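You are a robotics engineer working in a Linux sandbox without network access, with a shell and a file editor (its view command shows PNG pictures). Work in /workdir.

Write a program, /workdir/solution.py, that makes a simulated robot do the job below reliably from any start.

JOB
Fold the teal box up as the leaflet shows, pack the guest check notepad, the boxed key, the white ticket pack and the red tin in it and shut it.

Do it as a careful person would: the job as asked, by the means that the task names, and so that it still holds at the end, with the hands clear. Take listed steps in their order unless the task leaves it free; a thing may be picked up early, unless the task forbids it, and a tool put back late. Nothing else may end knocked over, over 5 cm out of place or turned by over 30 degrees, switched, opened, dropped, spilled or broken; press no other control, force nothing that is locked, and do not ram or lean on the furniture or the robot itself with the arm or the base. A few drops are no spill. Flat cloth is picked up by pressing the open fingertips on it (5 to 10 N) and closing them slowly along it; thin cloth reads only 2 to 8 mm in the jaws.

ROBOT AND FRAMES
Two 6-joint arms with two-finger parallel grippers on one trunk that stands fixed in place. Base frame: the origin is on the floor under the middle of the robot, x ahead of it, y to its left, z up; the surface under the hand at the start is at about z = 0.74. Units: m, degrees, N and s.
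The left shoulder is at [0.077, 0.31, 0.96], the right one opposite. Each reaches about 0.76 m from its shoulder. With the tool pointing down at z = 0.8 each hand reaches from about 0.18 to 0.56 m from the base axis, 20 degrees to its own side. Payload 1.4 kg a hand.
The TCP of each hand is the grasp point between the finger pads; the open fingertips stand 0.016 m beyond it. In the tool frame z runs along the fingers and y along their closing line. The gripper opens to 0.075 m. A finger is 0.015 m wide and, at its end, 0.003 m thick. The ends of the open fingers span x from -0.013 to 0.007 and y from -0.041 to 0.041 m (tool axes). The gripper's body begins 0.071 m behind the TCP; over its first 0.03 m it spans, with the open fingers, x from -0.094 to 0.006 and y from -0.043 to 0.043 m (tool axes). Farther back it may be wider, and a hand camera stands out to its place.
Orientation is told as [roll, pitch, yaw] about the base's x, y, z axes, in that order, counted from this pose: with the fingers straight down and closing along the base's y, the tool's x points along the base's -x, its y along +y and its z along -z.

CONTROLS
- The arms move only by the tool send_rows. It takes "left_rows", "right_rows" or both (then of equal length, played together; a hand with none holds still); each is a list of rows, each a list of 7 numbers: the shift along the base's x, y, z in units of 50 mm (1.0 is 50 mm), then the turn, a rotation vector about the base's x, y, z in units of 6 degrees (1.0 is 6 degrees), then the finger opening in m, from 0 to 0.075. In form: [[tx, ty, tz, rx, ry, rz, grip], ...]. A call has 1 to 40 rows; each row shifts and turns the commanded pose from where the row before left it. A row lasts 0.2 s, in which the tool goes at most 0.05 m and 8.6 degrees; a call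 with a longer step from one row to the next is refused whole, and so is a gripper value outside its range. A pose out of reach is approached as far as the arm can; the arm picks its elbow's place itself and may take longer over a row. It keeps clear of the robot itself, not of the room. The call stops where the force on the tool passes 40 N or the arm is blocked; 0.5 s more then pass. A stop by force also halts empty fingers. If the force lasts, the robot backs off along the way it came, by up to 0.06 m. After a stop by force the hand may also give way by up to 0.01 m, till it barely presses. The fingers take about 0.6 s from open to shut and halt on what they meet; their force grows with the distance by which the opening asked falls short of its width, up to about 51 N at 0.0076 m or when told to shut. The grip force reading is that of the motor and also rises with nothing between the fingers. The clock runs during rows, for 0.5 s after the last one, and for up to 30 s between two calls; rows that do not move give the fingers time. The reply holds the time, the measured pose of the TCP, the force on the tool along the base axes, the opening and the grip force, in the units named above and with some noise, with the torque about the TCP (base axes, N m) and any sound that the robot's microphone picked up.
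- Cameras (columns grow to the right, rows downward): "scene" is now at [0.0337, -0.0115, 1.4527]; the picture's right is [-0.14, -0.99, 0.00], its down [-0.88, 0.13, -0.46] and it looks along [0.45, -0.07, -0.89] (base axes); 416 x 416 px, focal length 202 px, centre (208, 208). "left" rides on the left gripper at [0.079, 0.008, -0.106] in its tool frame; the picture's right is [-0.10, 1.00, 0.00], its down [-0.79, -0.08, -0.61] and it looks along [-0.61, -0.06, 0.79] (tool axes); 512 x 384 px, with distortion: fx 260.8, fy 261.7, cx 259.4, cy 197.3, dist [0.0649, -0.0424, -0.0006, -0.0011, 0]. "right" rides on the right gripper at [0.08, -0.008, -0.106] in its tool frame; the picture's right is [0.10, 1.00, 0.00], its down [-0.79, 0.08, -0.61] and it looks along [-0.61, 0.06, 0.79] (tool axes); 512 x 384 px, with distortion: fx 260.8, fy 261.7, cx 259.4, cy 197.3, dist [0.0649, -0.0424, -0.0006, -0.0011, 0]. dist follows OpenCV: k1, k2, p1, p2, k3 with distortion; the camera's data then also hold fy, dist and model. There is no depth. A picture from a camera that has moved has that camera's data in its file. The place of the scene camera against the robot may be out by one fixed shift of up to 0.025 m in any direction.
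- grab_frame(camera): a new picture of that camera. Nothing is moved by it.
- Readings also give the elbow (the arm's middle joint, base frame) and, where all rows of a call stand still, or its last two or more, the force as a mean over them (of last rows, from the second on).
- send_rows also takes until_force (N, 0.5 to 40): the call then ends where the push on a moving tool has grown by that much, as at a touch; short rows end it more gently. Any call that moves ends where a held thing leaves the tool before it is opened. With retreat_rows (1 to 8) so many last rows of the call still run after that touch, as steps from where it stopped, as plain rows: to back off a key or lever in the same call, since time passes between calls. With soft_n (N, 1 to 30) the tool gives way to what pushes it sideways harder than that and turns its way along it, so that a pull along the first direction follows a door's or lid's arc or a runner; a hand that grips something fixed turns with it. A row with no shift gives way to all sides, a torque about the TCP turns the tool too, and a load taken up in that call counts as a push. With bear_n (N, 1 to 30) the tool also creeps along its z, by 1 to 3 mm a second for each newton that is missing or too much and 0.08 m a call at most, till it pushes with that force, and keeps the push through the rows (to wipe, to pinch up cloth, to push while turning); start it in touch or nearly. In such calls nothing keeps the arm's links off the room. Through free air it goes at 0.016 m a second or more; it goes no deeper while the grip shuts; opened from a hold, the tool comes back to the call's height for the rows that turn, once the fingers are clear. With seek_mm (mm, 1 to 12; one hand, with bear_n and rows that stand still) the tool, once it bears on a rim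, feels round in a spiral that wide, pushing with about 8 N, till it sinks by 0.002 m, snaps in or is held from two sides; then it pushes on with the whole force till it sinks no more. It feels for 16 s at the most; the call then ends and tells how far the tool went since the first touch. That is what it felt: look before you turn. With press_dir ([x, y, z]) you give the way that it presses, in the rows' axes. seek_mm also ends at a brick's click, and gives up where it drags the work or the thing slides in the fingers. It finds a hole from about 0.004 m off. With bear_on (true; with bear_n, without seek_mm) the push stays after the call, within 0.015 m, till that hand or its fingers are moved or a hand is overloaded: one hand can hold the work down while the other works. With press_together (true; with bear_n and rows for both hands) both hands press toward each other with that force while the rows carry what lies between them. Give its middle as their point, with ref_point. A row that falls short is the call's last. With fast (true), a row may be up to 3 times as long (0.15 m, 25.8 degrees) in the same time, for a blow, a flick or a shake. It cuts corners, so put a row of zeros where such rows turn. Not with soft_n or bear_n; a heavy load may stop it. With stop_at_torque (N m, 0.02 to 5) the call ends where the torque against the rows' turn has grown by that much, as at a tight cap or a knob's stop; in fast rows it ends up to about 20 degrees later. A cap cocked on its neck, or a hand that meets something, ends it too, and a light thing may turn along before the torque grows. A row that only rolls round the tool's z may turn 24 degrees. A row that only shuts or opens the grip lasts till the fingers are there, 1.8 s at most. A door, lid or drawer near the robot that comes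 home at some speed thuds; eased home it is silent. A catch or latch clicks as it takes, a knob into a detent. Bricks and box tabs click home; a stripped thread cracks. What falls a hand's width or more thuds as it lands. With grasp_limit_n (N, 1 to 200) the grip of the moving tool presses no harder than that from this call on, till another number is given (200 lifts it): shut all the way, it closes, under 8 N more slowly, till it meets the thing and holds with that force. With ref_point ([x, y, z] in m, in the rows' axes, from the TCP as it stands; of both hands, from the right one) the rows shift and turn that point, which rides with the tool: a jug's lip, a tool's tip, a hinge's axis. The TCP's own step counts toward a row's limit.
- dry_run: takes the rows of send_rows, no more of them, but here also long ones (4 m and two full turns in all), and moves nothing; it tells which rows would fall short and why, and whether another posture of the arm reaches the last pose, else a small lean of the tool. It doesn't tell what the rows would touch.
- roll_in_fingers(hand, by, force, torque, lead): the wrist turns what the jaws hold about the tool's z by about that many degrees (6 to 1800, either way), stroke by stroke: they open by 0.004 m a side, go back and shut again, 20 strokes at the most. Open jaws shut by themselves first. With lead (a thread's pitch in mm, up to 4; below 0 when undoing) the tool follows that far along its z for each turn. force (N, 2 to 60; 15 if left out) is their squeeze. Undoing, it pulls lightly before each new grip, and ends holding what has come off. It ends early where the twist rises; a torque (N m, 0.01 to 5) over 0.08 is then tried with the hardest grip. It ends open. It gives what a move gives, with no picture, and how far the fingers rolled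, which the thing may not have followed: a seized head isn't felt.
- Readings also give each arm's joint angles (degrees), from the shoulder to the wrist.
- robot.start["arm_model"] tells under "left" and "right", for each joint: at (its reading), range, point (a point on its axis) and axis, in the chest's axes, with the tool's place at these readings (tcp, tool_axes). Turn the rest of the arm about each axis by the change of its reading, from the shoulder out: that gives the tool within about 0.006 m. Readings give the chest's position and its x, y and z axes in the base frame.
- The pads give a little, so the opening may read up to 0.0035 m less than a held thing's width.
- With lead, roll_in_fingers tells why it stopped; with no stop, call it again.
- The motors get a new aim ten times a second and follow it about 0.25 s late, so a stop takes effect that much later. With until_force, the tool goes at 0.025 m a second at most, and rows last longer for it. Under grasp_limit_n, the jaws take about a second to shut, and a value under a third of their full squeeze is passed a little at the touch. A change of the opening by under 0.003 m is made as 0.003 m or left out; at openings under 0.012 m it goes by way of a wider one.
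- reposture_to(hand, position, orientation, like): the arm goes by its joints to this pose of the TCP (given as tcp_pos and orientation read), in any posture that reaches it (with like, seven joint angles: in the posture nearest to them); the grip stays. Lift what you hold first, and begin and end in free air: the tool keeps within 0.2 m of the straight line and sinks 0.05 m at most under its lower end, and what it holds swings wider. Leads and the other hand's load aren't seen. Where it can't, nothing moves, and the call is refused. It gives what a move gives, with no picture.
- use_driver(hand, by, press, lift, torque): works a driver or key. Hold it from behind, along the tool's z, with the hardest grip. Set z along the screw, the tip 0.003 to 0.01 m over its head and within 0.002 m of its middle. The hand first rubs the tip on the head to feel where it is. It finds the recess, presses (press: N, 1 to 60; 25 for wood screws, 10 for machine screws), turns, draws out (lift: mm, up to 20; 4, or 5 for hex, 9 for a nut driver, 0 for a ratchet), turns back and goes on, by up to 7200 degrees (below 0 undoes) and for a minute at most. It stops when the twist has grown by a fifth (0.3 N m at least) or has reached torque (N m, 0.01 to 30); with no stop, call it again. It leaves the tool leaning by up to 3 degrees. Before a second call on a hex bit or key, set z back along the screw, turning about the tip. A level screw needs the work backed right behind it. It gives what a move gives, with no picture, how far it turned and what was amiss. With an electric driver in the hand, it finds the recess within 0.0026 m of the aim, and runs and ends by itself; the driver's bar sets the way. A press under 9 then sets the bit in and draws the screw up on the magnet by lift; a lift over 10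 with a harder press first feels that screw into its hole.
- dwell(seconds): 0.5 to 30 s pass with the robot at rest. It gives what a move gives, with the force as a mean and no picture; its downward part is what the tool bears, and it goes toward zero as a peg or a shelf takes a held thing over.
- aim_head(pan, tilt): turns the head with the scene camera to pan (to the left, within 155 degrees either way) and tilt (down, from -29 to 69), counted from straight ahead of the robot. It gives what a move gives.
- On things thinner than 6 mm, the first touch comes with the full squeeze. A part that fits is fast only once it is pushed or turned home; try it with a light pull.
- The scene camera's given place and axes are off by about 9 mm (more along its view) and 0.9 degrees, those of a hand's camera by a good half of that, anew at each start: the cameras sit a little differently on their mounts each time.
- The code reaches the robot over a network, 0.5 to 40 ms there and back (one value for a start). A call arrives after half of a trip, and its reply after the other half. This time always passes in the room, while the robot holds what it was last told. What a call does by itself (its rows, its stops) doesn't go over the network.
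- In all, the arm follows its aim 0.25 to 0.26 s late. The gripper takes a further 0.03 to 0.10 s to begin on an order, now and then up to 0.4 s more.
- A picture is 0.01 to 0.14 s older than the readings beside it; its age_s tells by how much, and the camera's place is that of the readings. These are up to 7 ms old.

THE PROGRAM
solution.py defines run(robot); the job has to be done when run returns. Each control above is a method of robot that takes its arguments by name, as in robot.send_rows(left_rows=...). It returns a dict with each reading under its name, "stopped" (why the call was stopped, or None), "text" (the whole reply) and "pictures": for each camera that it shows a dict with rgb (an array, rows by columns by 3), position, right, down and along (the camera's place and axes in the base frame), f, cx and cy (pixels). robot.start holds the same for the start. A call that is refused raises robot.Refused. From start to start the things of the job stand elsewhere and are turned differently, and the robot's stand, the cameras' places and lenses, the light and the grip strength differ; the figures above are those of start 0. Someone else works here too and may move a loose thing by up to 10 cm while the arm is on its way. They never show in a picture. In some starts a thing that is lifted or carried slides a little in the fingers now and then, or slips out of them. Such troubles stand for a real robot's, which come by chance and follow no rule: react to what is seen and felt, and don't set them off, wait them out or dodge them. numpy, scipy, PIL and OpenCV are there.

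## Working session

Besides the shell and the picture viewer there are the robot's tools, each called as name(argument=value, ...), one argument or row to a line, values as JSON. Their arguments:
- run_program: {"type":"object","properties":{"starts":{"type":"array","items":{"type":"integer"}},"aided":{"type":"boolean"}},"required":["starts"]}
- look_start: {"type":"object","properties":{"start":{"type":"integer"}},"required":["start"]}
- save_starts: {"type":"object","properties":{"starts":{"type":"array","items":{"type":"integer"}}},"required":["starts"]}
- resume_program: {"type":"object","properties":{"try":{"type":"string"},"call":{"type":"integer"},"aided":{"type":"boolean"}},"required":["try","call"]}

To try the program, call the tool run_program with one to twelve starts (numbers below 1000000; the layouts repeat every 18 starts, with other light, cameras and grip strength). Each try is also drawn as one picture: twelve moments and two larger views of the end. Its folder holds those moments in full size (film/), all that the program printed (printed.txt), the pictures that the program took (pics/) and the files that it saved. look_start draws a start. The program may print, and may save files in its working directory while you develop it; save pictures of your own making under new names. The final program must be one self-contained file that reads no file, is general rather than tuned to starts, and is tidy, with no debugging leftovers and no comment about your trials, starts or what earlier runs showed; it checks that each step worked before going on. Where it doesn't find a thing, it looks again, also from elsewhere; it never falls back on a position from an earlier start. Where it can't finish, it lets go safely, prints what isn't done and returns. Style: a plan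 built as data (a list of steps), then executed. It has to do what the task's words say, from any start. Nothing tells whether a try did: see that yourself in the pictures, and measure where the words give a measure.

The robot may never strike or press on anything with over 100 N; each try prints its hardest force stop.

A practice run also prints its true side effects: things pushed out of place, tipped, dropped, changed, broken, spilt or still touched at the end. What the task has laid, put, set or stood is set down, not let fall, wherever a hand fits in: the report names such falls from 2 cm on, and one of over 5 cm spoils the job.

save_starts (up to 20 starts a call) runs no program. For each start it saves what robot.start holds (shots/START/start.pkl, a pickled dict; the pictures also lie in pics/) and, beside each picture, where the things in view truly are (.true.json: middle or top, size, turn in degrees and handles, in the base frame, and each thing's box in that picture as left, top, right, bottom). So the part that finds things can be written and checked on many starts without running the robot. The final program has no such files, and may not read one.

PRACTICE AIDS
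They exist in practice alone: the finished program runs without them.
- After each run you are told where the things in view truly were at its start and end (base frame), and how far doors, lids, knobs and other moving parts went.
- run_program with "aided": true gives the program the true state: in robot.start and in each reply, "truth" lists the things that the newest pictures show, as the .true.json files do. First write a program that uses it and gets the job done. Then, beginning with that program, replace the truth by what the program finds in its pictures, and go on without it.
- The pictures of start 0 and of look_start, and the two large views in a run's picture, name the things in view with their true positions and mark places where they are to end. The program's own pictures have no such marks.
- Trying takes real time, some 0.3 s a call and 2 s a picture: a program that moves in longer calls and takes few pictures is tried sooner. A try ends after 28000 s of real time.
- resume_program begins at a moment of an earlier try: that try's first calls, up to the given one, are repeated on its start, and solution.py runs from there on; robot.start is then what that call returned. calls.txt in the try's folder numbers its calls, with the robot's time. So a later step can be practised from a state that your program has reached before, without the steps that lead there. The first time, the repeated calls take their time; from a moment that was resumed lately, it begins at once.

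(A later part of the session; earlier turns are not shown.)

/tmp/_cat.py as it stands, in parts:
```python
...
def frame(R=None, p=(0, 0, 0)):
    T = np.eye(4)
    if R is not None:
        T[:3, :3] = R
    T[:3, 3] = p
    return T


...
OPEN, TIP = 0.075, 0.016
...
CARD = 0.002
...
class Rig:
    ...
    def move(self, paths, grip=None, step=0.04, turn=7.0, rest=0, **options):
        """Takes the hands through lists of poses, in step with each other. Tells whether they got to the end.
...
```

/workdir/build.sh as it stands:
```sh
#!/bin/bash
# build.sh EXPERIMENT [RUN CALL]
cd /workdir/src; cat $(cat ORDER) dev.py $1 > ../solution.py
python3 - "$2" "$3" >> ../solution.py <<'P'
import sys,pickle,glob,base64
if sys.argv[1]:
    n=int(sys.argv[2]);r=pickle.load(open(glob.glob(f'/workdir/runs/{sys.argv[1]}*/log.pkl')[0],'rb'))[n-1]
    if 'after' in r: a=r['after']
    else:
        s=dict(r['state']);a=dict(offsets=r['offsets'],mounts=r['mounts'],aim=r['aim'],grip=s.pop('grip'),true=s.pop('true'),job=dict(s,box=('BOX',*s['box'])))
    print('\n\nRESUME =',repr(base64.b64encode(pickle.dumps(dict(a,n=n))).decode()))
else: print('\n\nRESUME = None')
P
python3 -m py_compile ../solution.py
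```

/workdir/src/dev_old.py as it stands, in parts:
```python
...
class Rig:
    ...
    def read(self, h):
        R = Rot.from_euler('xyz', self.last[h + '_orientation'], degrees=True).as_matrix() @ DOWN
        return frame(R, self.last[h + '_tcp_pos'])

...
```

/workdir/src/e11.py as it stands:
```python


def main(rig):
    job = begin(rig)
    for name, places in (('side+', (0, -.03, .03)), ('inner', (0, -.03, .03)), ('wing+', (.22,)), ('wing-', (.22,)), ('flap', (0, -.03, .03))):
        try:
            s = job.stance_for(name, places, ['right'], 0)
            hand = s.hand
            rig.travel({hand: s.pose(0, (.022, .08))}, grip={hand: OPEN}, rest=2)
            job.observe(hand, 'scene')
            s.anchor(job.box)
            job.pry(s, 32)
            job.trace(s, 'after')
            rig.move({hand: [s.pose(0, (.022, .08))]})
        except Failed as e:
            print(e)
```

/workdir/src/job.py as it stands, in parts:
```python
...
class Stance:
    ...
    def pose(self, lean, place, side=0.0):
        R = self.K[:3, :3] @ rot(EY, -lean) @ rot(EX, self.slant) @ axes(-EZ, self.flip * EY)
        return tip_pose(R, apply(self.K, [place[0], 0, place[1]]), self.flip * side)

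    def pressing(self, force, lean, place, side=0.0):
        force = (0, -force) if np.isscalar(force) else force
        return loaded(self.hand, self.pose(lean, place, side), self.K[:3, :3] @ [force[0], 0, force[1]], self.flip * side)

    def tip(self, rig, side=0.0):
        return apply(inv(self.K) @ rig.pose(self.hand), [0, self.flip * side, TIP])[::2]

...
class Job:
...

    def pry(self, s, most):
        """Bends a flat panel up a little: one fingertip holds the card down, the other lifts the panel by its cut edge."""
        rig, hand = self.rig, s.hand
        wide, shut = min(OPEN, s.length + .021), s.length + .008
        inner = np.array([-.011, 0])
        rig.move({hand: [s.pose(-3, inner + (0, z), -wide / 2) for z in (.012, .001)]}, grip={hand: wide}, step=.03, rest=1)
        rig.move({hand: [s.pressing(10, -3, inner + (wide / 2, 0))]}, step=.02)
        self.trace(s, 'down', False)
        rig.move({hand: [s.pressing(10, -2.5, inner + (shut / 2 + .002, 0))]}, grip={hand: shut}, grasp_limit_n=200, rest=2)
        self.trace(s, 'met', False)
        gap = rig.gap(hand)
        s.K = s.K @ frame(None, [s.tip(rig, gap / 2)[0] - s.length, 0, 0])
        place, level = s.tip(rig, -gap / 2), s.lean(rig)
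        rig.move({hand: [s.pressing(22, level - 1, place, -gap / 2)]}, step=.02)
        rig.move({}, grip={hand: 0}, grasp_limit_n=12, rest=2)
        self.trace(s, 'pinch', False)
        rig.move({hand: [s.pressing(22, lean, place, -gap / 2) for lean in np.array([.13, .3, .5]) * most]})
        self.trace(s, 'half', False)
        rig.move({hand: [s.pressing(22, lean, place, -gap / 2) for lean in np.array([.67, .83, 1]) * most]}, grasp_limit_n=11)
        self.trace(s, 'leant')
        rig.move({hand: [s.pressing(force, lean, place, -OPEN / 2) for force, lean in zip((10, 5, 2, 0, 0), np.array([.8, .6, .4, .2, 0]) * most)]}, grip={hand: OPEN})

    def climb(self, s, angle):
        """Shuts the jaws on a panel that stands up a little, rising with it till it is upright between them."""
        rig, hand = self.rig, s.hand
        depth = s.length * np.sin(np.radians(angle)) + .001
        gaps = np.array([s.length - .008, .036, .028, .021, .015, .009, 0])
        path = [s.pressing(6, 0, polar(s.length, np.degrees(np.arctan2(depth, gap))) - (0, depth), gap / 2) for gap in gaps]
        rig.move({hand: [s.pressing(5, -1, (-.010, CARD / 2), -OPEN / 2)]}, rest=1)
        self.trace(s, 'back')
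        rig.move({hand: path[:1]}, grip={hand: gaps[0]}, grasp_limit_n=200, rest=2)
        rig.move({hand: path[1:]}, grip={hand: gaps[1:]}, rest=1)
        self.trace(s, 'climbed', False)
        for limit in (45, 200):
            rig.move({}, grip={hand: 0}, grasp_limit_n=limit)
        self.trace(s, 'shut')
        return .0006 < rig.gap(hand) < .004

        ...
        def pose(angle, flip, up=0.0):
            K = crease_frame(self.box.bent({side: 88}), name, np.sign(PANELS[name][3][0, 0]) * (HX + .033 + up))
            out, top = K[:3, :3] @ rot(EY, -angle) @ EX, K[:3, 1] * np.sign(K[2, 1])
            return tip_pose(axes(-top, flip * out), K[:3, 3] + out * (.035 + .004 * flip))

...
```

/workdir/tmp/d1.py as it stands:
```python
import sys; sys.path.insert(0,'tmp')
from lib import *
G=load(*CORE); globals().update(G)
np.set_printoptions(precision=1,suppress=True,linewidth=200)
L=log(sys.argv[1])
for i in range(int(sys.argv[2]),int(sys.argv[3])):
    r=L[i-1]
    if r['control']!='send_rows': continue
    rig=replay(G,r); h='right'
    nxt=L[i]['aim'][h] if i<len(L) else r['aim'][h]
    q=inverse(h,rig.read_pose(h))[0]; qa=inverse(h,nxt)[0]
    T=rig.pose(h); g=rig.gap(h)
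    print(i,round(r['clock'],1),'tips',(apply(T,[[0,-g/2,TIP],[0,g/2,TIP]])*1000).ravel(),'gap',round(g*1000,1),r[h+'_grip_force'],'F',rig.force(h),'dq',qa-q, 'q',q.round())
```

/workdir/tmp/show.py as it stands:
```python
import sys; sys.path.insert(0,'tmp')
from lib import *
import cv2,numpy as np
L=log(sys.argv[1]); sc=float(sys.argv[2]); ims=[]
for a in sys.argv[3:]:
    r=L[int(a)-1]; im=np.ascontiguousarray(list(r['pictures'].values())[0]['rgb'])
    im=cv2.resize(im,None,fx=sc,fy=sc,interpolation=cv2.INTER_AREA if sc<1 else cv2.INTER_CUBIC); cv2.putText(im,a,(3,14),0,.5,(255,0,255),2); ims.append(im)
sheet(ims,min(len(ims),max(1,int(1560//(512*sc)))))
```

resume_program(
  try="022_start0",
  call=74,
  aided=true,
)

```text
start 0: the program ran to its end; ended at 238 s after 70 calls; force stops 1, the hardest at 40 N; side effects: none; picture: runs/023_start0/film.png
truly, at the start (base frame, m): teal box middle [0.442, -0.293, 0.741], turned -3.0 degrees; guest check notepad middle [0.525, 0.176, 0.748], turned 109.0 degrees; teal box inside top [0.442, -0.292, 0.742], turned -3.0 degrees; boxed key middle [0.41, 0.143, 0.748], turned -101.0 degrees; white ticket pack middle [0.635, 0.149, 0.748], turned 20.0 degrees; red tin middle [0.408, 0.257, 0.748], turned 173.0 degrees; teal box left back ear middle [0.318, -0.186, 0.741], turned to 0.0 degrees (shut 90.0, open 0.0); teal box left lid wing middle [0.332, -0.084, 0.741], turned to 0.0 degrees (shut 90.0, open 0.0); teal box left side middle [0.313, -0.288, 0.741], turned to 0.0 degrees (shut 90.0, open 0.0); teal box back wall middle [0.446, -0.191, 0.741], turned to -0.0 degrees (shut 90.0, open 0.0); teal box lid middle [0.451, -0.093, 0.741], turned to 0.0 degrees (shut 90.0, open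 0.0); teal box left front ear middle [0.309, -0.389, 0.741], turned to -0.0 degrees (shut 90.0, open 0.0); teal box lid flap middle [0.455, 0.001, 0.741], turned to -0.0 degrees (shut 90.0, open 0.0); teal box front wall middle [0.437, -0.396, 0.741], turned to -0.0 degrees (shut 90.0, open 0.0); teal box right back ear middle [0.575, -0.198, 0.741], turned to 0.0 degrees (shut 90.0, open 0.0); teal box right lid wing middle [0.57, -0.095, 0.741], turned to 0.0 degrees (shut 90.0, open 0.0)
truly, at the end (base frame, m): teal box middle [0.416, -0.302, 0.741], turned -1.0 degrees; guest check notepad middle [0.525, 0.176, 0.748], turned 109.0 degrees; boxed key middle [0.41, 0.143, 0.748], turned -101.0 degrees; white ticket pack middle [0.635, 0.149, 0.748], turned 20.0 degrees; red tin middle [0.408, 0.257, 0.748], turned 173.0 degrees; teal box lid flap middle [0.421, -0.007, 0.741], turned to 0.0 degrees (shut 90.0, open 0.0); teal box lid middle [0.419, -0.102, 0.741], turned to 0.0 degrees (shut 90.0, open 0.0); teal box left lid wing middle [0.302, -0.096, 0.748], turned to 18.0 degrees (shut 90.0, open 0.0); teal box right lid wing middle [0.538, -0.1, 0.746], turned to 13.6 degrees (shut 90.0, open 0.0); teal box back wall middle [0.418, -0.2, 0.741], turned to -0.0 degrees (shut 90.0, open 0.0); teal box left back ear middle [0.313, -0.199, 0.768], turned to -4.3 degrees (shut 90.0, open 0.0); teal box right back ear middle [0.546, -0.203, 0.744], turned to 0.3 degrees (shut 90.0, open 0.0); teal box right side middle [0.545, -0.304, 0.744], turned to 7.0 degrees (shut 90.0, open 0.0); leaflet middle [0.757, -0.178, 0.873], turned -83.0 degrees; teal box front wall middle [0.415, -0.405, 0.741], turned to -0.0 degrees (shut 90.0, open 0.0); teal box left front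 ear middle [0.31, -0.402, 0.768], turned to -3.9 degrees (shut 90.0, open 0.0)
truly, parts that move: teal box left back ear turns from 90 (shut) to 0 (open) degrees: 0 at the start, -17.4 to 0.1 on the way, -4.3 at the end; teal box left lid wing turns from 90 (shut) to 0 (open) degrees: 0 at the start, 0 to 44.7 on the way, 18 at the end; teal box left side turns from 90 (shut) to 0 (open) degrees: 0 at the start, 0 to 148.4 on the way, 87.1 at the end; teal box back wall turns from 90 (shut) to 0 (open) degrees: -0 at the start, -0.2 to 0.2 on the way, -0 at the end; teal box lid turns from 90 (shut) to 0 (open) degrees: 0 at the start, -0.2 to 0.1 on the way, 0 at the end; teal box left front ear turns from 90 (shut) to 0 (open) degrees: -0 at the start, -17.1 to -0 on the way, -3.9 at the end; teal box lid flap turns from 90 (shut) to 0 (open) degrees: -0 at the start, -0 to 0.3 on the way, 0 at the end; teal box front wall turns from 90 (shut) to 0 (open) degrees: -0 at the start, -0.1 to 0.2 on the way, -0 at the end
[-10   5  64  -1] lean -4.1 gap 74.7 0.1 F [-1  0 13]
   #94 inner met [ 0  2 61  0] lean -2.4 gap 61.7 0.0 F [ 1  0 11]
   #96 inner pinch [10  0 53 -2] lean -2.0 gap 43.7 9.1 F [-1  1 21]
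   #97 inner half [ 7  0 44 10] lean 14.2 gap 38.7 0.1 F [-3  3 21]
   #99 inner leant [ 7  1 21  8] lean 28.2 gap 15.8 0.0 F [ 1  0 19]  [0.414, -0.297]
   #101 inner after [-6  2 69  1] lean -1.1 gap 75.0 0.0 F [-2 -4  1]  [0.413, -0.292]
  choose wing+ 10.0 {'hand': 'right', 'along': 0.22, 'slant': 15, 'flip': 1}
  see #105 [ 0.416 -0.294] -0.9 share 0.78 err [ 1  1 -1 -1] 
   #107 wing+ down [-6  5 63  3] lean -1.3 gap 69.1 0.1 F [ 2  0 12]
   #108 wing+ met [-2  4 54  4] lean -0.8 gap 55.8 0.0 F [ 0  1 12]
   #110 wing+ pinch [-7  2 46  1] lean -1.6 gap 53.0 10.6 F [-3 -1 24]
   #111 wing+ half [-13   1  38  14] lean 14.5 gap 52.4 8.1 F [ 1 -1 24]
  ! 112 ['pry', 'main', 'run'] stopped in row 3 (right hand): the arm was blocked (hand on something outside); the comman []
   #113 wing+ leant [ 0 11 34 33] lean 33.3 gap 40.3 0.1 F [1 0 1] wing+:14 [0.416, -0.291]
   #115 wing+ after [-6  7 69  6] lean -0.3 gap 75.0 0.0 F [-5 -1  3] wing+:14 [0.414, -0.292]
  choose wing- 17.7 {'hand': 'right', 'along': 0.22, 'slant': 0, 'flip': 1}
  see #119 [ 0.388 -0.299] -7.5 share 0.45 err [-28  -5  -1  -7] wing+:0/14
   #121 wing- down [-5  0 64 -6] lean -5.6 gap 68.8 0.1 F [ 3 -1 18]
   #122 wing- met [-4  0 52 -6] lean -6.3 gap 55.8 0.0 F [ 4  1 15]
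   #124 wing- pinch [ -4  -1  45 -11] lean -11.4 gap 50.8 12.3 F [ 0  1 27]
   #125 wing- half [-7  0 42 10] lean 11.1 gap 49.9 7.6 F [ 3  1 27]
   #127 wing- leant [-8  1 35 23] lean 27.3 gap 48.0 9.6 F [ 0  1 27] wing-:45 [0.414, -0.292]
   #129 wing- after [-6  2 68 -3] lean -3.7 gap 75.0 0.0 F [-1 -1  5] wing-:18 [0.414, -0.292]
  choose flap 16.3 {'hand': 'right', 'along': 0, 'slant': 0, 'flip': 1}
  see #133 [ 0.416 -0.291] -0.7 share 0.84 err [ 0  3  1 -1] wing-:0/18
   #135 flap down [-18   7  50   0] lean -5.3 gap 68.5 0.0 F [ 1 -3 14]
   #136 flap met [-8  3 48  0] lean -2.9 gap 55.5 0.0 F [ 3 -2 14]
   #138 flap pinch [11  0 49 -2] lean -2.0 gap 38.4 11.0 F [ 0  0 24]
  ! 139 ['pry', 'main', 'run'] stopped in row 3 (right hand): the force on the tool passed its limit at 40 N (the reading []
   #139 flap half [11  5 44 14] lean 14.1 gap 34.1 0.1 F [1 0 0]
   #141 flap leant [10  0 10  0] lean 29.7 gap 0.0 0.1 F [ 0 -1 19]  [0.414, -0.288]
   #143 flap after [-8  3 67  3] lean 0.1 gap 75.0 0.0 F [-4  5  2]  [0.416, -0.302]
```

```bash
cd /workdir && head -14 runs/023_start0/printed.txt; python3 tmp/d1.py 023 77 88;python3 tmp/d1.py 023 92 99; python3 tmp/d1.py 023 134 141; python3 tmp/show.py 023 0.75 76 84 99 104 132 141
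```

```text
  choose side+ 23.9 {'hand': 'right', 'along': 0, 'slant': 0, 'flip': 1}
  see #77 [ 0.411 -0.29 ] -0.6 share 0.78 err [1 1 0 0] side-:84/88
   #79 side+ down [-6  1 69  0] lean -1.3 gap 75.0 0.0 F [-3  1 11]
   #80 side+ met [-2  1 61  1] lean -0.4 gap 62.9 0.0 F [ 1  0 12]
   #82 side+ pinch [-8 -1 53 -2] lean -1.1 gap 60.5 14.1 F [-1  0 22]
   #83 side+ half [-11  -1  46  15] lean 15.5 gap 60.1 10.4 F [-1  0 23]
   #85 side+ leant [-13  -2  19  16] lean 29.5 gap 37.2 0.1 F [-7 -2 27] side+:7 [0.412, -0.289]
   #87 side+ after [-4  3 71  5] lean 1.6 gap 75.0 0.0 F [ 5 -1  2] side+:7 [0.413, -0.289]
  choose inner 33.7 {'hand': 'right', 'along': 0, 'slant': 0, 'flip': -1}
  see #91 [ 0.416 -0.291] -0.4 share 0.85 err [1 1 0 0] side+:0/7
   #93 inner down [-10   5  64  -1] lean -4.1 gap 74.7 0.1 F [-1  0 13]
   #94 inner met [ 0  2 61  0] lean -2.4 gap 61.7 0.0 F [ 1  0 11]
   #96 inner pinch [10  0 53 -2] lean -2.0 gap 43.7 9.1 F [-1  1 21]
   #97 inner half [ 7  0 44 10] lean 14.2 gap 38.7 0.1 F [-3  3 21]
78 136.2 tips [ 507.  -292.2  743.3  581.9 -293.   741.9] gap 75.0 0.2 F [-1.1  0.1  2.3] dq [ 0.1  1.  -1.2  2.2 -0.1  0. ] q [-5. 63. 61. 59. 88. 84.]
79 137.2 tips [ 506.  -293.6  742.   581.  -294.6  740.2] gap 75.0 0.0 F [-2.8  0.8 10.7] dq [0.2 4.  0.4 1.3 2.1 0.1] q [-5. 63. 61. 59. 89. 84.]
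80 138.3 tips [ 509.8 -292.8  742.   572.7 -293.7  741.5] gap 62.9 0.0 F [ 1.3  0.4 11.5] dq [ 0.   4.1  0.4  1.7  2.  -0.1] q [-5. 61. 64. 57. 89. 84.]
81 139.3 tips [ 509.8 -292.1  740.4  573.  -292.6  739.6] gap 63.2 0.9 F [-2.7  0.5 22.7] dq [-0.1  7.5  1.5 -3.5  4.5  0.1] q [-4. 62. 63. 57. 89. 84.]
82 145.2 tips [ 510.2 -293.1  740.2  570.6 -293.7  738.9] gap 60.5 14.1 F [-0.9  0.  22.3] dq [ 0.   7.2  1.9 -4.   4.6  0.2] q [-5. 62. 63. 58. 89. 84.]
83 146.4 tips [ 506.2 -292.9  739.7  564.2 -293.4  755.7] gap 60.1 10.4 F [-0.6  0.3 22.6] dq [ 0.   7.   2.8  5.   4.8 -1.4] q [-5. 46. 95. 26. 88. 84.]
84 148.0 tips [ 504.6 -291.5  738.3  537.  -291.4  756.5] gap 37.2 0.1 F [-7.1 -1.9 27.3] dq [ 0.   6.7  2.5 12.6  4.8 -2.3] q [ -6.  38. 117.  -3.  86.  83.]
86 150.0 tips [ 513.6 -291.2  743.6  588.6 -291.6  745.6] gap 75.0 0.0 F [ 5.3 -0.9  1.7] dq [ 0.2  1.  -1.4  1.9  0.4  0.4] q [-5. 61. 63. 56. 88. 84.]
92 157.4 tips [ 421.2 -489.3  741.8  422.  -414.5  747. ] gap 75.0 0.1 F [-0.8  1.1  3.1] dq [ 0.4 -0.6  2.3 -1.6  1.3  0.1] q [-23.  50.  85.  48.  84. -24.]
93 158.4 tips [ 420.8 -489.2  740.7  421.5 -414.6  745.8] gap 74.7 0.1 F [ 0.1  1.5 12.5] dq [ 0.3  1.8  3.3 -3.9  0.7  0. ] q [-23.  50.  85.  47.  84. -24.]
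94 159.6 tips [ 421.9 -486.4  740.9  422.4 -424.7  743.2] gap 61.7 0.0 F [-0.1 -0.5 11.2] dq [ 0.8  1.1  4.3 -4.  -0.5  0.6] q [-22.  51.  85.  47.  86. -24.]
95 160.5 tips [ 420.3 -489.9  739.6  421.  -428.8  741.6] gap 61.1 0.0 F [-1.4  5.9 22. ] dq [-0.3  4.5  4.4 -7.8  1.4 -1. ] q [-23.  51.  84.  47.  86. -24.]
96 166.4 tips [ 421.  -486.4  739.8  421.4 -442.8  741.2] gap 43.7 9.1 F [ 0.6  1.4 20.8] dq [ 0.3  4.1  5.1 -8.1  1.5 -0.2] q [-23.  51.  83.  47.  86. -25.]
97 167.7 tips [ 421.6 -477.1  751.3  422.1 -439.6  741.7] gap 38.7 0.1 F [ 2.8  2.9 20.8] dq [ 1.1  4.2  4.4 -3.8 -1.9  2.4] q [-16.  46.  93.  37. 102. -18.]
98 168.8 tips [ 421.7 -453.8  749.4  422.1 -439.9  741.9] gap 15.8 0.0 F [-0.1 -0.6 19.2] dq [ 0.9  3.9  3.7 -2.3 -5.5  3. ] q [ -9.  46.  98.  32. 116. -11.]
134 222.4 tips [411.8 -37.3 750.  411.6  31.2 743.9] gap 68.8 0.1 F [-2.  -2.5  5.6] dq [-1.   4.5 -7.4  3.1 -2.7 -0.2] q [38. 66. 53. 64. 93. 36.]
135 223.5 tips [412.5 -37.7 748.9 411.9  30.5 742.5] gap 68.5 0.0 F [ 2.8  1.1 14.2] dq [-0.9  6.4 -4.  -0.6 -1.4  0.4] q [38. 67. 51. 66. 93. 36.]
136 224.7 tips [413.3 -27.1 745.  413.1  28.3 742.1] gap 55.5 0.0 F [ 2.1  2.7 13.8] dq [-1.1  6.5 -4.4  1.3 -0.2 -0.2] q [38. 66. 55. 62. 91. 36.]
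137 225.7 tips [411.5 -24.5 743.6 411.   30.6 740.6] gap 55.2 0.1 F [-3.6 -4.8 25.1] dq [-0.7  9.7 -3.  -4.1 -0.1  0.9] q [38. 68. 51. 65. 91. 36.]
138 231.6 tips [411.9  -8.9 742.  411.8  29.5 740.6] gap 38.4 11.0 F [ 0.  -0.2 23.7] dq [-1.1  9.6 -2.9 -3.1  0.4  0.2] q [38. 68. 51. 64. 90. 36.]
139 233.0 tips [409.4  -8.2 747.6 409.5  24.9 755.8] gap 34.1 0.1 F [0.2 1.1 0. ] dq [0. 0. 0. 0. 0. 0.] q [34. 55. 76. 42. 77. 33.]
140 234.8 tips [412.1 -10.  742.2 412.1 -10.  742.2] gap 0.0 0.1 F [ 1.   0.5 18.6] dq [-0.3  5.1  2.8  2.   8.7 -2. ] q [26. 52. 88. 27. 62. 28.]Traceback (most recent call last):
  File "/workdir/tmp/show.py", line 6, in <module>
    r=L[int(a)-1]; im=np.ascontiguousarray(list(r['pictures'].values())[0]['rgb'])
                                                ~^^^^^^^^^^^^
KeyError: 'pictures'
```

View /workdir/tmp/a.png

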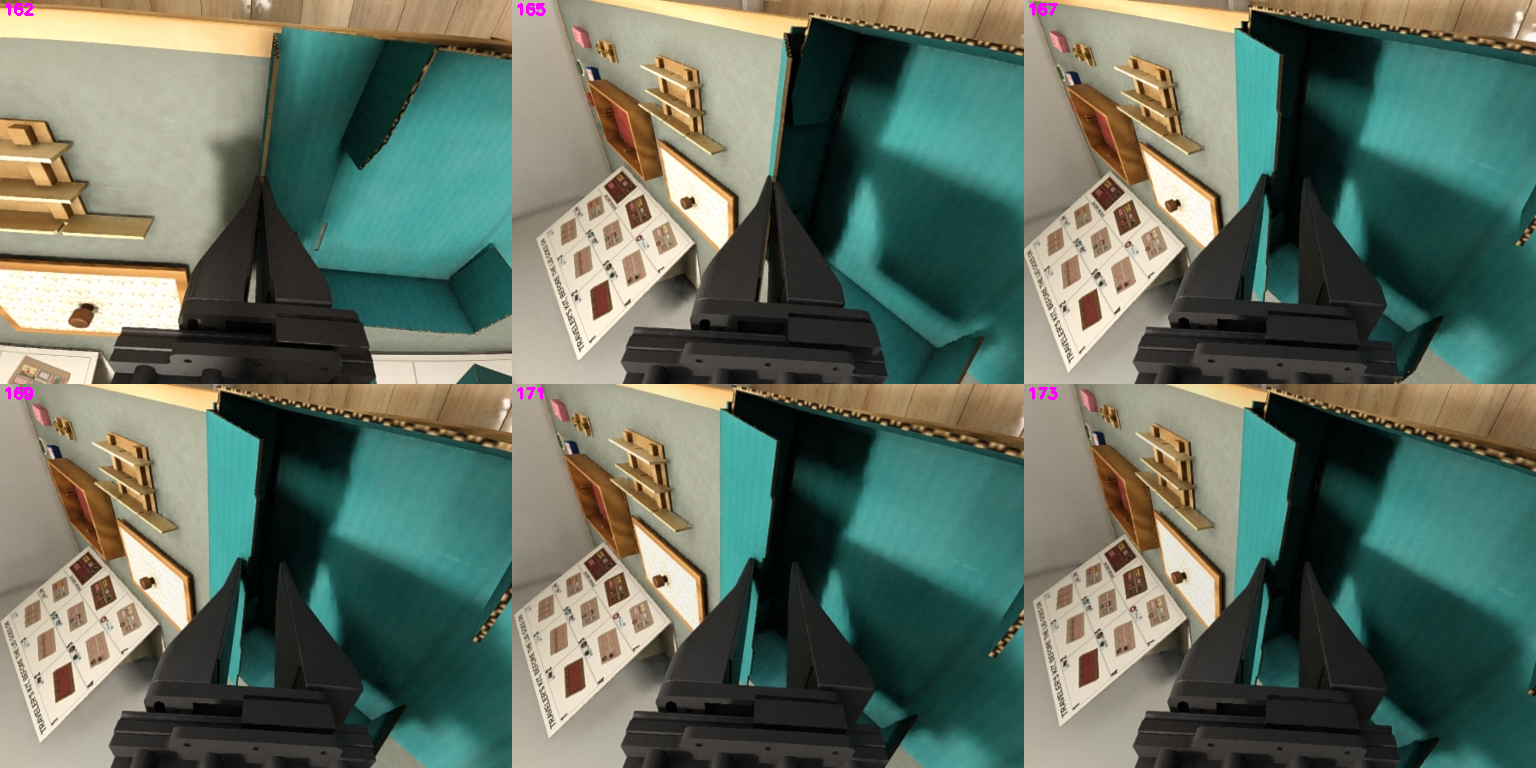

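```bash
cd /workdir && python3 - <<'P'
s=open('src/job.py').read()
a=s.index("    def pry(");b=s.index("    def climb(")
new='''    def pry(self, s, most):
        """Bends a flat panel up a little: one fingertip holds the card down, the other lifts the panel by its cut edge."""
        rig, hand = self.rig, s.hand
        gap, goal = s.length + .010, s.length - .004
        rig.move({hand: [s.pose(-8, (s.length + .008, z), gap / 2) for z in (.014, .001)]}, grip={hand: gap}, step=.03, grasp_limit_n=200)
        rig.move({hand: [s.pressing(3, -8, (s.length + .008, 0), gap / 2)]})
        self.trace(s, 'down', False)
        aim = goal
        for _ in range(3):
            rig.move({hand: [s.pressing((-2.5, -3.5), -8, (aim, 0), gap / 2)]}, step=.008)
            gap = rig.gap(hand)
            edge = s.tip(rig, gap / 2)[0]
            self.trace(s, 'swept', False)
            if edge < goal + .002:
                break
            aim -= edge - goal
        s.K = s.K @ frame(None, [edge - s.length, 0, 0])
        place = (s.length - gap, CARD / 2)
        rig.move({hand: [s.pressing((-1.5, -4), -2, (s.length, 0), gap / 2), s.pressing((-1.5, -8), 0, place, -gap / 2),
                         s.pressing(20, 0, place, -gap / 2)]}, step=.02)
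        self.trace(s, 'rolled', False)
        rig.move({}, grip={hand: 0}, grasp_limit_n=12)
        self.trace(s, 'pinch', False)
        gap = rig.gap(hand)
        place = (s.tip(rig, -gap / 2)[0], CARD / 2)
        rig.move({hand: [s.pressing(20, lean, place, -gap / 2) for lean in np.arange(3.5, most + 1, 3.5)]}, grasp_limit_n=11)
        self.trace(s, 'leant')
        held = rig.gap(hand) > s.length - .006 and rig.reply[hand + '_grip_force'] > 1.5
        rig.move({hand: [s.pressing(force, lean, place, -OPEN / 2) for force, lean in zip((10, 5, 2, 0, 0), np.array([.8, .6, .4, .2, 0]) * most)]}, grip={hand: OPEN})
        return held

'''
s=s[:a]+new+s[b:]
open('src/job.py','w').write(s)
P
sed -i 's/job.pry(s, 32)/job.pry(s, 28)/' src/e11.py; ./build.sh e11.py 022 74
```

```text
(no output)
```

resume_program(
  try="022_start0",
  call=74,
  aided=true,
)

```text
start 0: the program ran to its end; ended at 240 s after 71 calls; force stops 0; side effects: none; picture: runs/024_start0/film.png
truly, at the start (base frame, m): teal box middle [0.442, -0.293, 0.741], turned -3.0 degrees; guest check notepad middle [0.525, 0.176, 0.748], turned 109.0 degrees; teal box inside top [0.442, -0.292, 0.742], turned -3.0 degrees; boxed key middle [0.41, 0.143, 0.748], turned -101.0 degrees; white ticket pack middle [0.635, 0.149, 0.748], turned 20.0 degrees; red tin middle [0.408, 0.257, 0.748], turned 173.0 degrees; teal box left back ear middle [0.318, -0.186, 0.741], turned to 0.0 degrees (shut 90.0, open 0.0); teal box left lid wing middle [0.332, -0.084, 0.741], turned to 0.0 degrees (shut 90.0, open 0.0); teal box left side middle [0.313, -0.288, 0.741], turned to 0.0 degrees (shut 90.0, open 0.0); teal box back wall middle [0.446, -0.191, 0.741], turned to -0.0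 degrees (shut 90.0, open 0.0); teal box lid middle [0.451, -0.093, 0.741], turned to 0.0 degrees (shut 90.0, open 0.0); teal box left front ear middle [0.309, -0.389, 0.741], turned to -0.0 degrees (shut 90.0, open 0.0); teal box lid flap middle [0.455, 0.001, 0.741], turned to -0.0 degrees (shut 90.0, open 0.0); teal box front wall middle [0.437, -0.396, 0.741], turned to -0.0 degrees (shut 90.0, open 0.0); teal box right back ear middle [0.575, -0.198, 0.741], turned to 0.0 degrees (shut 90.0, open 0.0); teal box right lid wing middle [0.57, -0.095, 0.741], turned to 0.0 degrees (shut 90.0, open 0.0)
truly, at the end (base frame, m): teal box middle [0.419, -0.293, 0.741], turned -3.0 degrees; guest check notepad middle [0.525, 0.176, 0.748], turned 109.0 degrees; boxed key middle [0.41, 0.143, 0.748], turned -101.0 degrees; white ticket pack middle [0.635, 0.149, 0.748], turned 20.0 degrees; red tin middle [0.408, 0.257, 0.748], turned 173.0 degrees; teal box lid flap middle [0.433, 0.002, 0.741], turned to 0.2 degrees (shut 90.0, open 0.0); teal box lid middle [0.428, -0.093, 0.741], turned to 0.0 degrees (shut 90.0, open 0.0); teal box left lid wing middle [0.31, -0.084, 0.743], turned to 4.8 degrees (shut 90.0, open 0.0); teal box right lid wing middle [0.547, -0.095, 0.741], turned to 0.6 degrees (shut 90.0, open 0.0); teal box back wall middle [0.424, -0.191, 0.741], turned to -0.0 degrees (shut 90.0, open 0.0); teal box left back ear middle [0.319, -0.187, 0.768], turned to -4.3 degrees (shut 90.0, open 0.0); teal box right back ear middle [0.552, -0.198, 0.741], turned to 0.4 degrees (shut 90.0, open 0.0); teal box left side middle [0.316, -0.289, 0.769], turned to 86.9 degrees (shut 90.0, open 0.0); teal box right side middle [0.547, -0.299, 0.741], turned to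 0.2 degrees (shut 90.0, open 0.0); leaflet middle [0.757, -0.178, 0.873], turned -83.0 degrees; teal box front wall middle [0.414, -0.395, 0.741], turned to -0.0 degrees (shut 90.0, open 0.0)
truly, parts that move: teal box left back ear turns from 90 (shut) to 0 (open) degrees: 0 at the start, -4.4 to 0 on the way, -4.3 at the end; teal box left lid wing turns from 90 (shut) to 0 (open) degrees: 0 at the start, 0 to 4.8 on the way, 4.8 at the end; teal box left side turns from 90 (shut) to 0 (open) degrees: 0 at the start, 0 to 87.7 on the way, 86.9 at the end; teal box back wall turns from 90 (shut) to 0 (open) degrees: -0 at the start, -0.2 to 0.1 on the way, -0 at the end; teal box lid turns from 90 (shut) to 0 (open) degrees: 0 at the start, -0.1 to 0.2 on the way, 0 at the end; teal box left front ear turns from 90 (shut) to 0 (open) degrees: -0 at the start, -4 to -0 on the way, -3.9 at the end; teal box lid flap turns from 90 (shut) to 0 (open) degrees: -0 at the start, -0.1 to 0.2 on the way, 0.2 at the end; teal box front wall turns from 90 (shut) to 0 (open) degrees: -0 at the start, -0.2 to 0.3 on the way, -0 at the end
 -0.288]
  choose wing+ 9.6 {'hand': 'right', 'along': 0.22, 'slant': 15, 'flip': 1}
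  see #107 [ 0.412 -0.29 ] -1.0 share 0.77 err [ 1  1 -1 -1] 
   #109 wing+ down [ 3 12 61  5] lean -6.3 gap 58.6 0.0 F [5 1 6]
   #110 wing+ swept [-2  9 57  5] lean -4.6 gap 58.9 1.0 F [5 0 4]
   #111 wing+ swept [-7  7 52  4] lean -3.2 gap 58.9 2.1 F [7 1 4]
   #112 wing+ swept [-14   7  45   4] lean -3.2 gap 58.9 1.9 F [5 1 3]
   #113 wing+ rolled [-8  2 50  3] lean 0.6 gap 58.9 0.6 F [ 0 -1 22]
   #114 wing+ pinch [-9  2 49  3] lean 0.5 gap 57.3 7.5 F [ 0  0 21]
   #116 wing+ leant [-10   1  11  11] lean 25.4 gap 22.3 0.1 F [-5 -1 25]  [0.411, -0.288]
   #118 wing+ after [-2  6 72  8] lean 1.7 gap 74.7 0.3 F [-5 -2  3]  [0.412, -0.288]
  choose wing- 17.7 {'hand': 'right', 'along': 0.22, 'slant': 0, 'flip': 1}
  see #122 [ 0.431 -0.283] 4.7 share 0.77 err [17  8 -1  5] 
   #124 wing- down [-4  2 54 -4] lean -6.0 gap 58.6 0.0 F [0 0 2]
   #125 wing- swept [-28   4  30  -4] lean -8.7 gap 58.6 0.1 F [-1 -1 -1]
   #126 wing- rolled [-10   0  48   3] lean 2.4 gap 58.6 0.1 F [ 2  0 21]
   #127 wing- pinch [-10   0  48   3] lean 2.3 gap 58.0 11.9 F [ 1  0 21]
   #129 wing- leant [-10   2  13  14] lean 27.4 gap 25.1 0.2 F [ 0  1 19] wing-:5 [0.419, -0.289]
   #131 wing- after [-10   2  65   6] lean 2.6 gap 74.4 0.0 F [ 0 -1  5] wing-:5 [0.418, -0.289]
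  choose flap 16.0 {'hand': 'right', 'along': 0, 'slant': 0, 'flip': 1}
  see #135 [ 0.42  -0.288] -3.4 share 0.83 err [-2  3  2  0] wing-:0/5
  ! 136 ['pry', 'main', 'run']  ['right hand out of reach, approached as far as the arm can: row 3 (row 3: joint 4 at its end (1 is at the shoulder); short by 0.011 m and 2.0 degrees)']
  ! 137 ['pry', 'main', 'run']  ['right hand out of reach, approached as far as the arm can: row 1 (row 1: joint 4 at its end (1 is at the shoulder); short by 0.028 m and 4.0 degrees)']
   #137 flap down [-7 20 50 14] lean -5.8 gap 57.7 0.0 F [-1  0  0]
  ! 138 ['pry', 'main', 'run']  ['right hand out of reach, approached as far as the arm can: row 5 (row 5: joint 4 at its end (1 is at the shoulder); short by 0.007 m and 2.0 degrees)']
   #138 flap swept [-18  13  39   4] lean -8.4 gap 57.7 0.2 F [2 0 3]
   #139 flap rolled [-10   0  48   0] lean 0.2 gap 57.7 0.6 F [-3  4 24]
   #140 flap pinch [ 1  0 38  0] lean 0.5 gap 37.2 8.0 F [ 2 -3 22]
   #142 flap leant [2 0 2 0] lean 24.4 gap 0.0 0.4 F [-2 -2 22]  [0.419, -0.29]
   #144 flap after [-2  3 73  3] lean -0.3 gap 75.0 0.0 F [ 5 -5  3]  [0.419, -0.293]
```

```bash
cd /workdir && head -24 runs/024_start0/printed.txt
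```

```text
  choose side+ 23.9 {'hand': 'right', 'along': 0, 'slant': 0, 'flip': 1}
  see #77 [ 0.411 -0.29 ] -0.5 share 0.77 err [1 1 0 0] side-:84/88
   #79 side+ down [ 5  8 69  1] lean -6.0 gap 64.8 0.0 F [-7  1  4]
   #80 side+ swept [ 1  5 66  1] lean -4.2 gap 65.4 1.5 F [0 1 4]
   #81 side+ swept [-10   5  56   1] lean -3.2 gap 65.4 2.1 F [6 0 3]
   #82 side+ swept [-16   5  50   1] lean -3.6 gap 65.4 1.5 F [5 0 3]
   #83 side+ rolled [-8  0 57  1] lean 0.8 gap 65.1 0.4 F [-1 -1 23]
   #84 side+ pinch [ 5  0 33  0] lean 0.1 gap 27.3 6.9 F [-2 -1 22]
   #86 side+ leant [ 2 -2  2 -2] lean 25.6 gap 0.0 39.5 F [-4  0 24]  [0.408, -0.288]
   #88 side+ after [10  3 85  5] lean 1.8 gap 75.0 0.1 F [5 0 0]  [0.409, -0.288]
  choose inner 33.7 {'hand': 'right', 'along': 0, 'slant': 0, 'flip': -1}
  see #92 [ 0.411 -0.29 ] -0.6 share 0.85 err [0 1 0 0] side-:84/87
   #94 inner down [-1 11 62  0] lean -9.3 gap 62.9 0.0 F [ 1 -1  4]
   #95 inner swept [-7 10 56  0] lean -9.1 gap 63.2 1.8 F [ 5 -1  6]
   #96 inner swept [-7  9 55  0] lean -8.3 gap 63.2 1.9 F [6 1 4]
   #97 inner swept [-10   8  53   0] lean -7.4 gap 63.5 1.7 F [6 1 4]
   #98 inner rolled [-5  0 58 -1] lean -1.0 gap 62.9 0.1 F [ 2  3 19]
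   #99 inner pinch [-5  0 55 -1] lean -1.1 gap 59.5 8.6 F [-1  1 19]
   #101 inner leant [-7  0 46 24] lean 24.4 gap 57.7 8.0 F [ 0 -2 20] top:14 inner:15 [0.409, -0.288]
   #103 inner after [-4  2 71  0] lean -1.4 gap 74.7 0.1 F [-1 -1  0]  [0.409, -0.288]
  choose wing+ 9.6 {'hand': 'right', 'along': 0.22, 'slant': 15, 'flip': 1}
  see #107 [ 0.412 -0.29 ] -1.0 share 0.77 err [ 1  1 -1 -1] 
   #109 wing+ down [ 3 12 61  5] lean -6.3 gap 58.6 0.0 F [5 1 6]
   #110 wing+ swept [-2  9 57  5] lean -4.6 gap 58.9 1.0 F [5 0 4]
```

```bash
cd /workdir && python3 - <<'P'
s=open('src/job.py').read()
a=s.index("    def pry(");b=s.index("    def climb(")
new='''    def pry(self, s, most):
        """Bends a flat panel up a little: one fingertip holds the card down, the other lifts the panel by its cut edge."""
        rig, hand, inside = self.rig, s.hand, .011
        wide, shut = min(OPEN, s.length + inside + .009), s.length + inside
        place, lean = (-inside, CARD / 2), -1.5
        rig.move({hand: [s.pose(lean, (-inside, z), -wide / 2) for z in (.012, 0)]}, grip={hand: wide}, step=.03, rest=1)
        rig.move({hand: [s.pressing(21, lean, place, -wide / 2)]}, step=.02)
        self.trace(s, 'press', False)
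        while s.lean(rig) > -1.2 and lean > -5:
            lean -= min(s.lean(rig) + 2, 1.5)
            rig.move({hand: [s.pressing(21, lean, place, -wide / 2)]})
            self.trace(s, f'level {lean:.1f}', False)
        rig.move({hand: [s.pressing(21, lean, place, -shut / 2)]}, grip={hand: 0}, grasp_limit_n=13, rest=3)
        gap = rig.gap(hand)
        place = (s.tip(rig, -gap / 2)[0], CARD / 2)
        self.trace(s, 'pinch', False)
        rig.move({hand: [s.pressing(21, lean, place, -gap / 2) for lean in np.arange(2, most + 1, 4)]}, grasp_limit_n=12)
        self.trace(s, 'leant')
        held = rig.gap(hand) > s.length - .008 and rig.reply[hand + '_grip_force'] > 1.5
        rig.move({hand: [s.pressing(force, lean, place, -OPEN / 2) for force, lean in zip((10, 5, 2, 0, 0), np.array([.8, .6, .4, .2, 0]) * most)]}, grip={hand: OPEN})
        return held

'''
s=s[:a]+new+s[b:]
open('src/job.py','w').write(s)
P
sed -i 's/job.pry(s, 28)/job.pry(s, 30)/' src/e11.py; ./build.sh e11.py 022 74
```

```text
(no output)
```

resume_program(
  try="022_start0",
  call=74,
  aided=true,
)

```text
start 0: the program ran to its end; ended at 210 s after 59 calls; force stops 0; side effects: none; picture: runs/025_start0/film.png
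truly, at the start (base frame, m): teal box middle [0.442, -0.293, 0.741], turned -3.0 degrees; guest check notepad middle [0.525, 0.176, 0.748], turned 109.0 degrees; teal box inside top [0.442, -0.292, 0.742], turned -3.0 degrees; boxed key middle [0.41, 0.143, 0.748], turned -101.0 degrees; white ticket pack middle [0.635, 0.149, 0.748], turned 20.0 degrees; red tin middle [0.408, 0.257, 0.748], turned 173.0 degrees; teal box left back ear middle [0.318, -0.186, 0.741], turned to 0.0 degrees (shut 90.0, open 0.0); teal box left lid wing middle [0.332, -0.084, 0.741], turned to 0.0 degrees (shut 90.0, open 0.0); teal box left side middle [0.313, -0.288, 0.741], turned to 0.0 degrees (shut 90.0, open 0.0); teal box back wall middle [0.446, -0.191, 0.741], turned to -0.0 degrees (shut 90.0, open 0.0); teal box lid middle [0.451, -0.093, 0.741], turned to 0.0 degrees (shut 90.0, open 0.0); teal box left front ear middle [0.309, -0.389, 0.741], turned to -0.0 degrees (shut 90.0, open 0.0); teal box lid flap middle [0.455, 0.001, 0.741], turned to -0.0 degrees (shut 90.0, open 0.0); teal box front wall middle [0.437, -0.396, 0.741], turned to -0.0 degrees (shut 90.0, open 0.0); teal box right back ear middle [0.575, -0.198, 0.741], turned to 0.0 degrees (shut 90.0, open 0.0); teal box right lid wing middle [0.57, -0.095, 0.741], turned to 0.0 degrees (shut 90.0, open 0.0)
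truly, at the end (base frame, m): teal box middle [0.41, -0.292, 0.741], turned 1.0 degrees; guest check notepad middle [0.525, 0.176, 0.748], turned 109.0 degrees; boxed key middle [0.41, 0.143, 0.748], turned -101.0 degrees; white ticket pack middle [0.635, 0.149, 0.748], turned 20.0 degrees; red tin middle [0.408, 0.257, 0.748], turned 173.0 degrees; teal box lid flap middle [0.406, 0.003, 0.747], turned to 13.8 degrees (shut 90.0, open 0.0); teal box lid middle [0.407, -0.091, 0.741], turned to 0.0 degrees (shut 90.0, open 0.0); teal box left lid wing middle [0.289, -0.089, 0.745], turned to 11.0 degrees (shut 90.0, open 0.0); teal box right lid wing middle [0.526, -0.086, 0.745], turned to 11.3 degrees (shut 90.0, open 0.0); teal box back wall middle [0.409, -0.19, 0.741], turned to -0.0 degrees (shut 90.0, open 0.0); teal box left back ear middle [0.304, -0.192, 0.768], turned to -4.4 degrees (shut 90.0, open 0.0); teal box right back ear middle [0.537, -0.188, 0.745], turned to 0.2 degrees (shut 90.0, open 0.0); teal box left side middle [0.308, -0.293, 0.769], turned to 87.0 degrees (shut 90.0, open 0.0); teal box right side middle [0.539, -0.29, 0.745], turned to 8.3 degrees (shut 90.0, open 0.0); leaflet middle [0.757, -0.178, 0.873], turned -83.0 degrees; teal box front wall middle [0.412, -0.394, 0.741], turned to -0.0 degrees (shut 90.0, open 0.0)
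truly, parts that move: teal box left back ear turns from 90 (shut) to 0 (open) degrees: 0 at the start, -4.4 to 0 on the way, -4.4 at the end; teal box left lid wing turns from 90 (shut) to 0 (open) degrees: 0 at the start, 0 to 33.8 on the way, 11 at the end; teal box left side turns from 90 (shut) to 0 (open) degrees: 0 at the start, 0 to 87.7 on the way, 87 at the end; teal box back wall turns from 90 (shut) to 0 (open) degrees: -0 at the start, -0.2 to 0.1 on the way, -0 at the end; teal box lid turns from 90 (shut) to 0 (open) degrees: 0 at the start, -0.2 to 0.1 on the way, 0 at the end; teal box left front ear turns from 90 (shut) to 0 (open) degrees: -0 at the start, -4 to -0 on the way, -4 at the end; teal box lid flap turns from 90 (shut) to 0 (open) degrees: -0 at the start, -0 to 37.6 on the way, 13.8 at the end; teal box front wall turns from 90 (shut) to 0 (open) degrees: -0 at the start, -0.2 to 0.2 on the way, -0 at the end
evel -4.1 [-5  1 69 -2] lean -2.0 gap 74.1 0.0 F [-9  1 22]
   #82 side+ pinch [ 1  0 59 -2] lean -1.6 gap 58.0 5.5 F [-5  0 22]
   #84 side+ leant [ 1 -1 32 16] lean 28.4 gap 35.0 0.2 F [-5  1 22] side+:5 [0.41, -0.289]
   #86 side+ after [ 7  3 82  5] lean 2.1 gap 74.7 0.1 F [-5  0  0] side+:8 [0.41, -0.289]
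  choose inner 33.7 {'hand': 'right', 'along': 0, 'slant': 0, 'flip': -1}
  see #90 [ 0.413 -0.29 ] -0.7 share 0.84 err [ 0  1  0 -1] side+:0/8
   #92 inner press [-9  0 65 -2] lean -1.1 gap 74.4 0.1 F [-2  0 22]
   #93 inner level -2.4 [-9  0 65 -2] lean -1.4 gap 74.1 0.1 F [-6  0 19]
   #94 inner pinch [-4  0 60 -2] lean -1.3 gap 63.5 9.9 F [-1  1 19]
   #96 inner leant [-1  0 47 25] lean 27.4 gap 53.6 13.8 F [ 1  1 21] top:10 inner:22 [0.41, -0.292]
   #98 inner after [-5  2 70  0] lean -1.3 gap 74.7 0.1 F [-1 -2  0] inner:4 [0.41, -0.291]
  choose wing+ 9.6 {'hand': 'right', 'along': 0.22, 'slant': 15, 'flip': 1}
  see #102 [ 0.413 -0.292] -1.1 share 0.78 err [ 1  1 -1 -1] inner:0/4
   #104 wing+ press [-7  2 61  2] lean -0.1 gap 67.3 0.3 F [ 0  0 23]
   #105 wing+ level -3.0 [-6  2 61  1] lean -1.2 gap 67.3 1.1 F [-4 -1 23]
   #106 wing+ pinch [-5  2 49  1] lean -1.5 gap 54.2 12.6 F [-2  0 22]
  ! 107 ['pry', 'main', 'run'] stopped in row 8 (right hand): the arm was blocked (hand on something outside); the comman []
   #108 wing+ leant [10 14 42 35] lean 32.9 gap 38.4 0.0 F [3 0 0] wing+:13 [0.413, -0.29]
   #110 wing+ after [-3  6 72  6] lean -0.0 gap 75.0 0.1 F [-5 -1  5] wing+:11 [0.411, -0.292]
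  choose wing- 17.9 {'hand': 'right', 'along': 0.22, 'slant': 0, 'flip': 1}
  see #114 [ 0.39  -0.299] -5.3 share 0.52 err [-23  -4  -1  -6] wing+:0/11
   #116 wing- press [-1 -3 66 -8] lean -4.4 gap 67.3 0.0 F [ 3  0 29]
   #117 wing- pinch [-1 -1 49 -6] lean -5.7 gap 50.2 14.8 F [ 2  0 29]
   #119 wing- leant [-4  1 41 21] lean 23.9 gap 49.0 8.0 F [ 0  0 29] wing-:34 [0.411, -0.292]
   #121 wing- after [-2  1 72 -6] lean -5.5 gap 75.0 0.0 F [-1 -1  6] wing-:11 [0.411, -0.292]
  choose flap 18.3 {'hand': 'right', 'along': 0, 'slant': 0, 'flip': 1}
  see #125 [ 0.412 -0.292] 0.0 share 0.86 err [-1  3  1 -1] wing-:0/11
   #127 flap press [-18   1  50  -2] lean -2.3 gap 68.2 0.0 F [-7  3 26]
   #128 flap pinch [-12   0  49  -2] lean -1.5 gap 60.5 12.0 F [-1  3 26]
   #130 flap leant [-14  -1  35  25] lean 27.4 gap 55.8 6.9 F [ 0  1 26] flap:38 [0.41, -0.292]
   #132 flap after [-12   2  63   1] lean -0.8 gap 74.7 0.1 F [-1  3  3] flap:14 [0.41, -0.292]
```

```bash
cd /workdir && head -18 runs/025_start0/printed.txt
```

```text
  choose side+ 23.9 {'hand': 'right', 'along': 0, 'slant': 0, 'flip': 1}
  see #77 [ 0.411 -0.29 ] -0.5 share 0.77 err [1 1 0 0] side-:84/88
   #79 side+ press [-6  0 69  0] lean 0.3 gap 75.0 0.0 F [-1  0 22]
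   #80 side+ level -3.0 [-6  0 69 -1] lean -0.9 gap 75.0 0.1 F [-2  0 22]
   #81 side+ level -4.1 [-5  1 69 -2] lean -2.0 gap 74.1 0.0 F [-9  1 22]
   #82 side+ pinch [ 1  0 59 -2] lean -1.6 gap 58.0 5.5 F [-5  0 22]
   #84 side+ leant [ 1 -1 32 16] lean 28.4 gap 35.0 0.2 F [-5  1 22] side+:5 [0.41, -0.289]
   #86 side+ after [ 7  3 82  5] lean 2.1 gap 74.7 0.1 F [-5  0  0] side+:8 [0.41, -0.289]
  choose inner 33.7 {'hand': 'right', 'along': 0, 'slant': 0, 'flip': -1}
  see #90 [ 0.413 -0.29 ] -0.7 share 0.84 err [ 0  1  0 -1] side+:0/8
   #92 inner press [-9  0 65 -2] lean -1.1 gap 74.4 0.1 F [-2  0 22]
   #93 inner level -2.4 [-9  0 65 -2] lean -1.4 gap 74.1 0.1 F [-6  0 19]
   #94 inner pinch [-4  0 60 -2] lean -1.3 gap 63.5 9.9 F [-1  1 19]
   #96 inner leant [-1  0 47 25] lean 27.4 gap 53.6 13.8 F [ 1  1 21] top:10 inner:22 [0.41, -0.292]
   #98 inner after [-5  2 70  0] lean -1.3 gap 74.7 0.1 F [-1 -2  0] inner:4 [0.41, -0.291]
  choose wing+ 9.6 {'hand': 'right', 'along': 0.22, 'slant': 15, 'flip': 1}
  see #102 [ 0.413 -0.292] -1.1 share 0.78 err [ 1  1 -1 -1] inner:0/4
   #104 wing+ press [-7  2 61  2] lean -0.1 gap 67.3 0.3 F [ 0  0 23]
```

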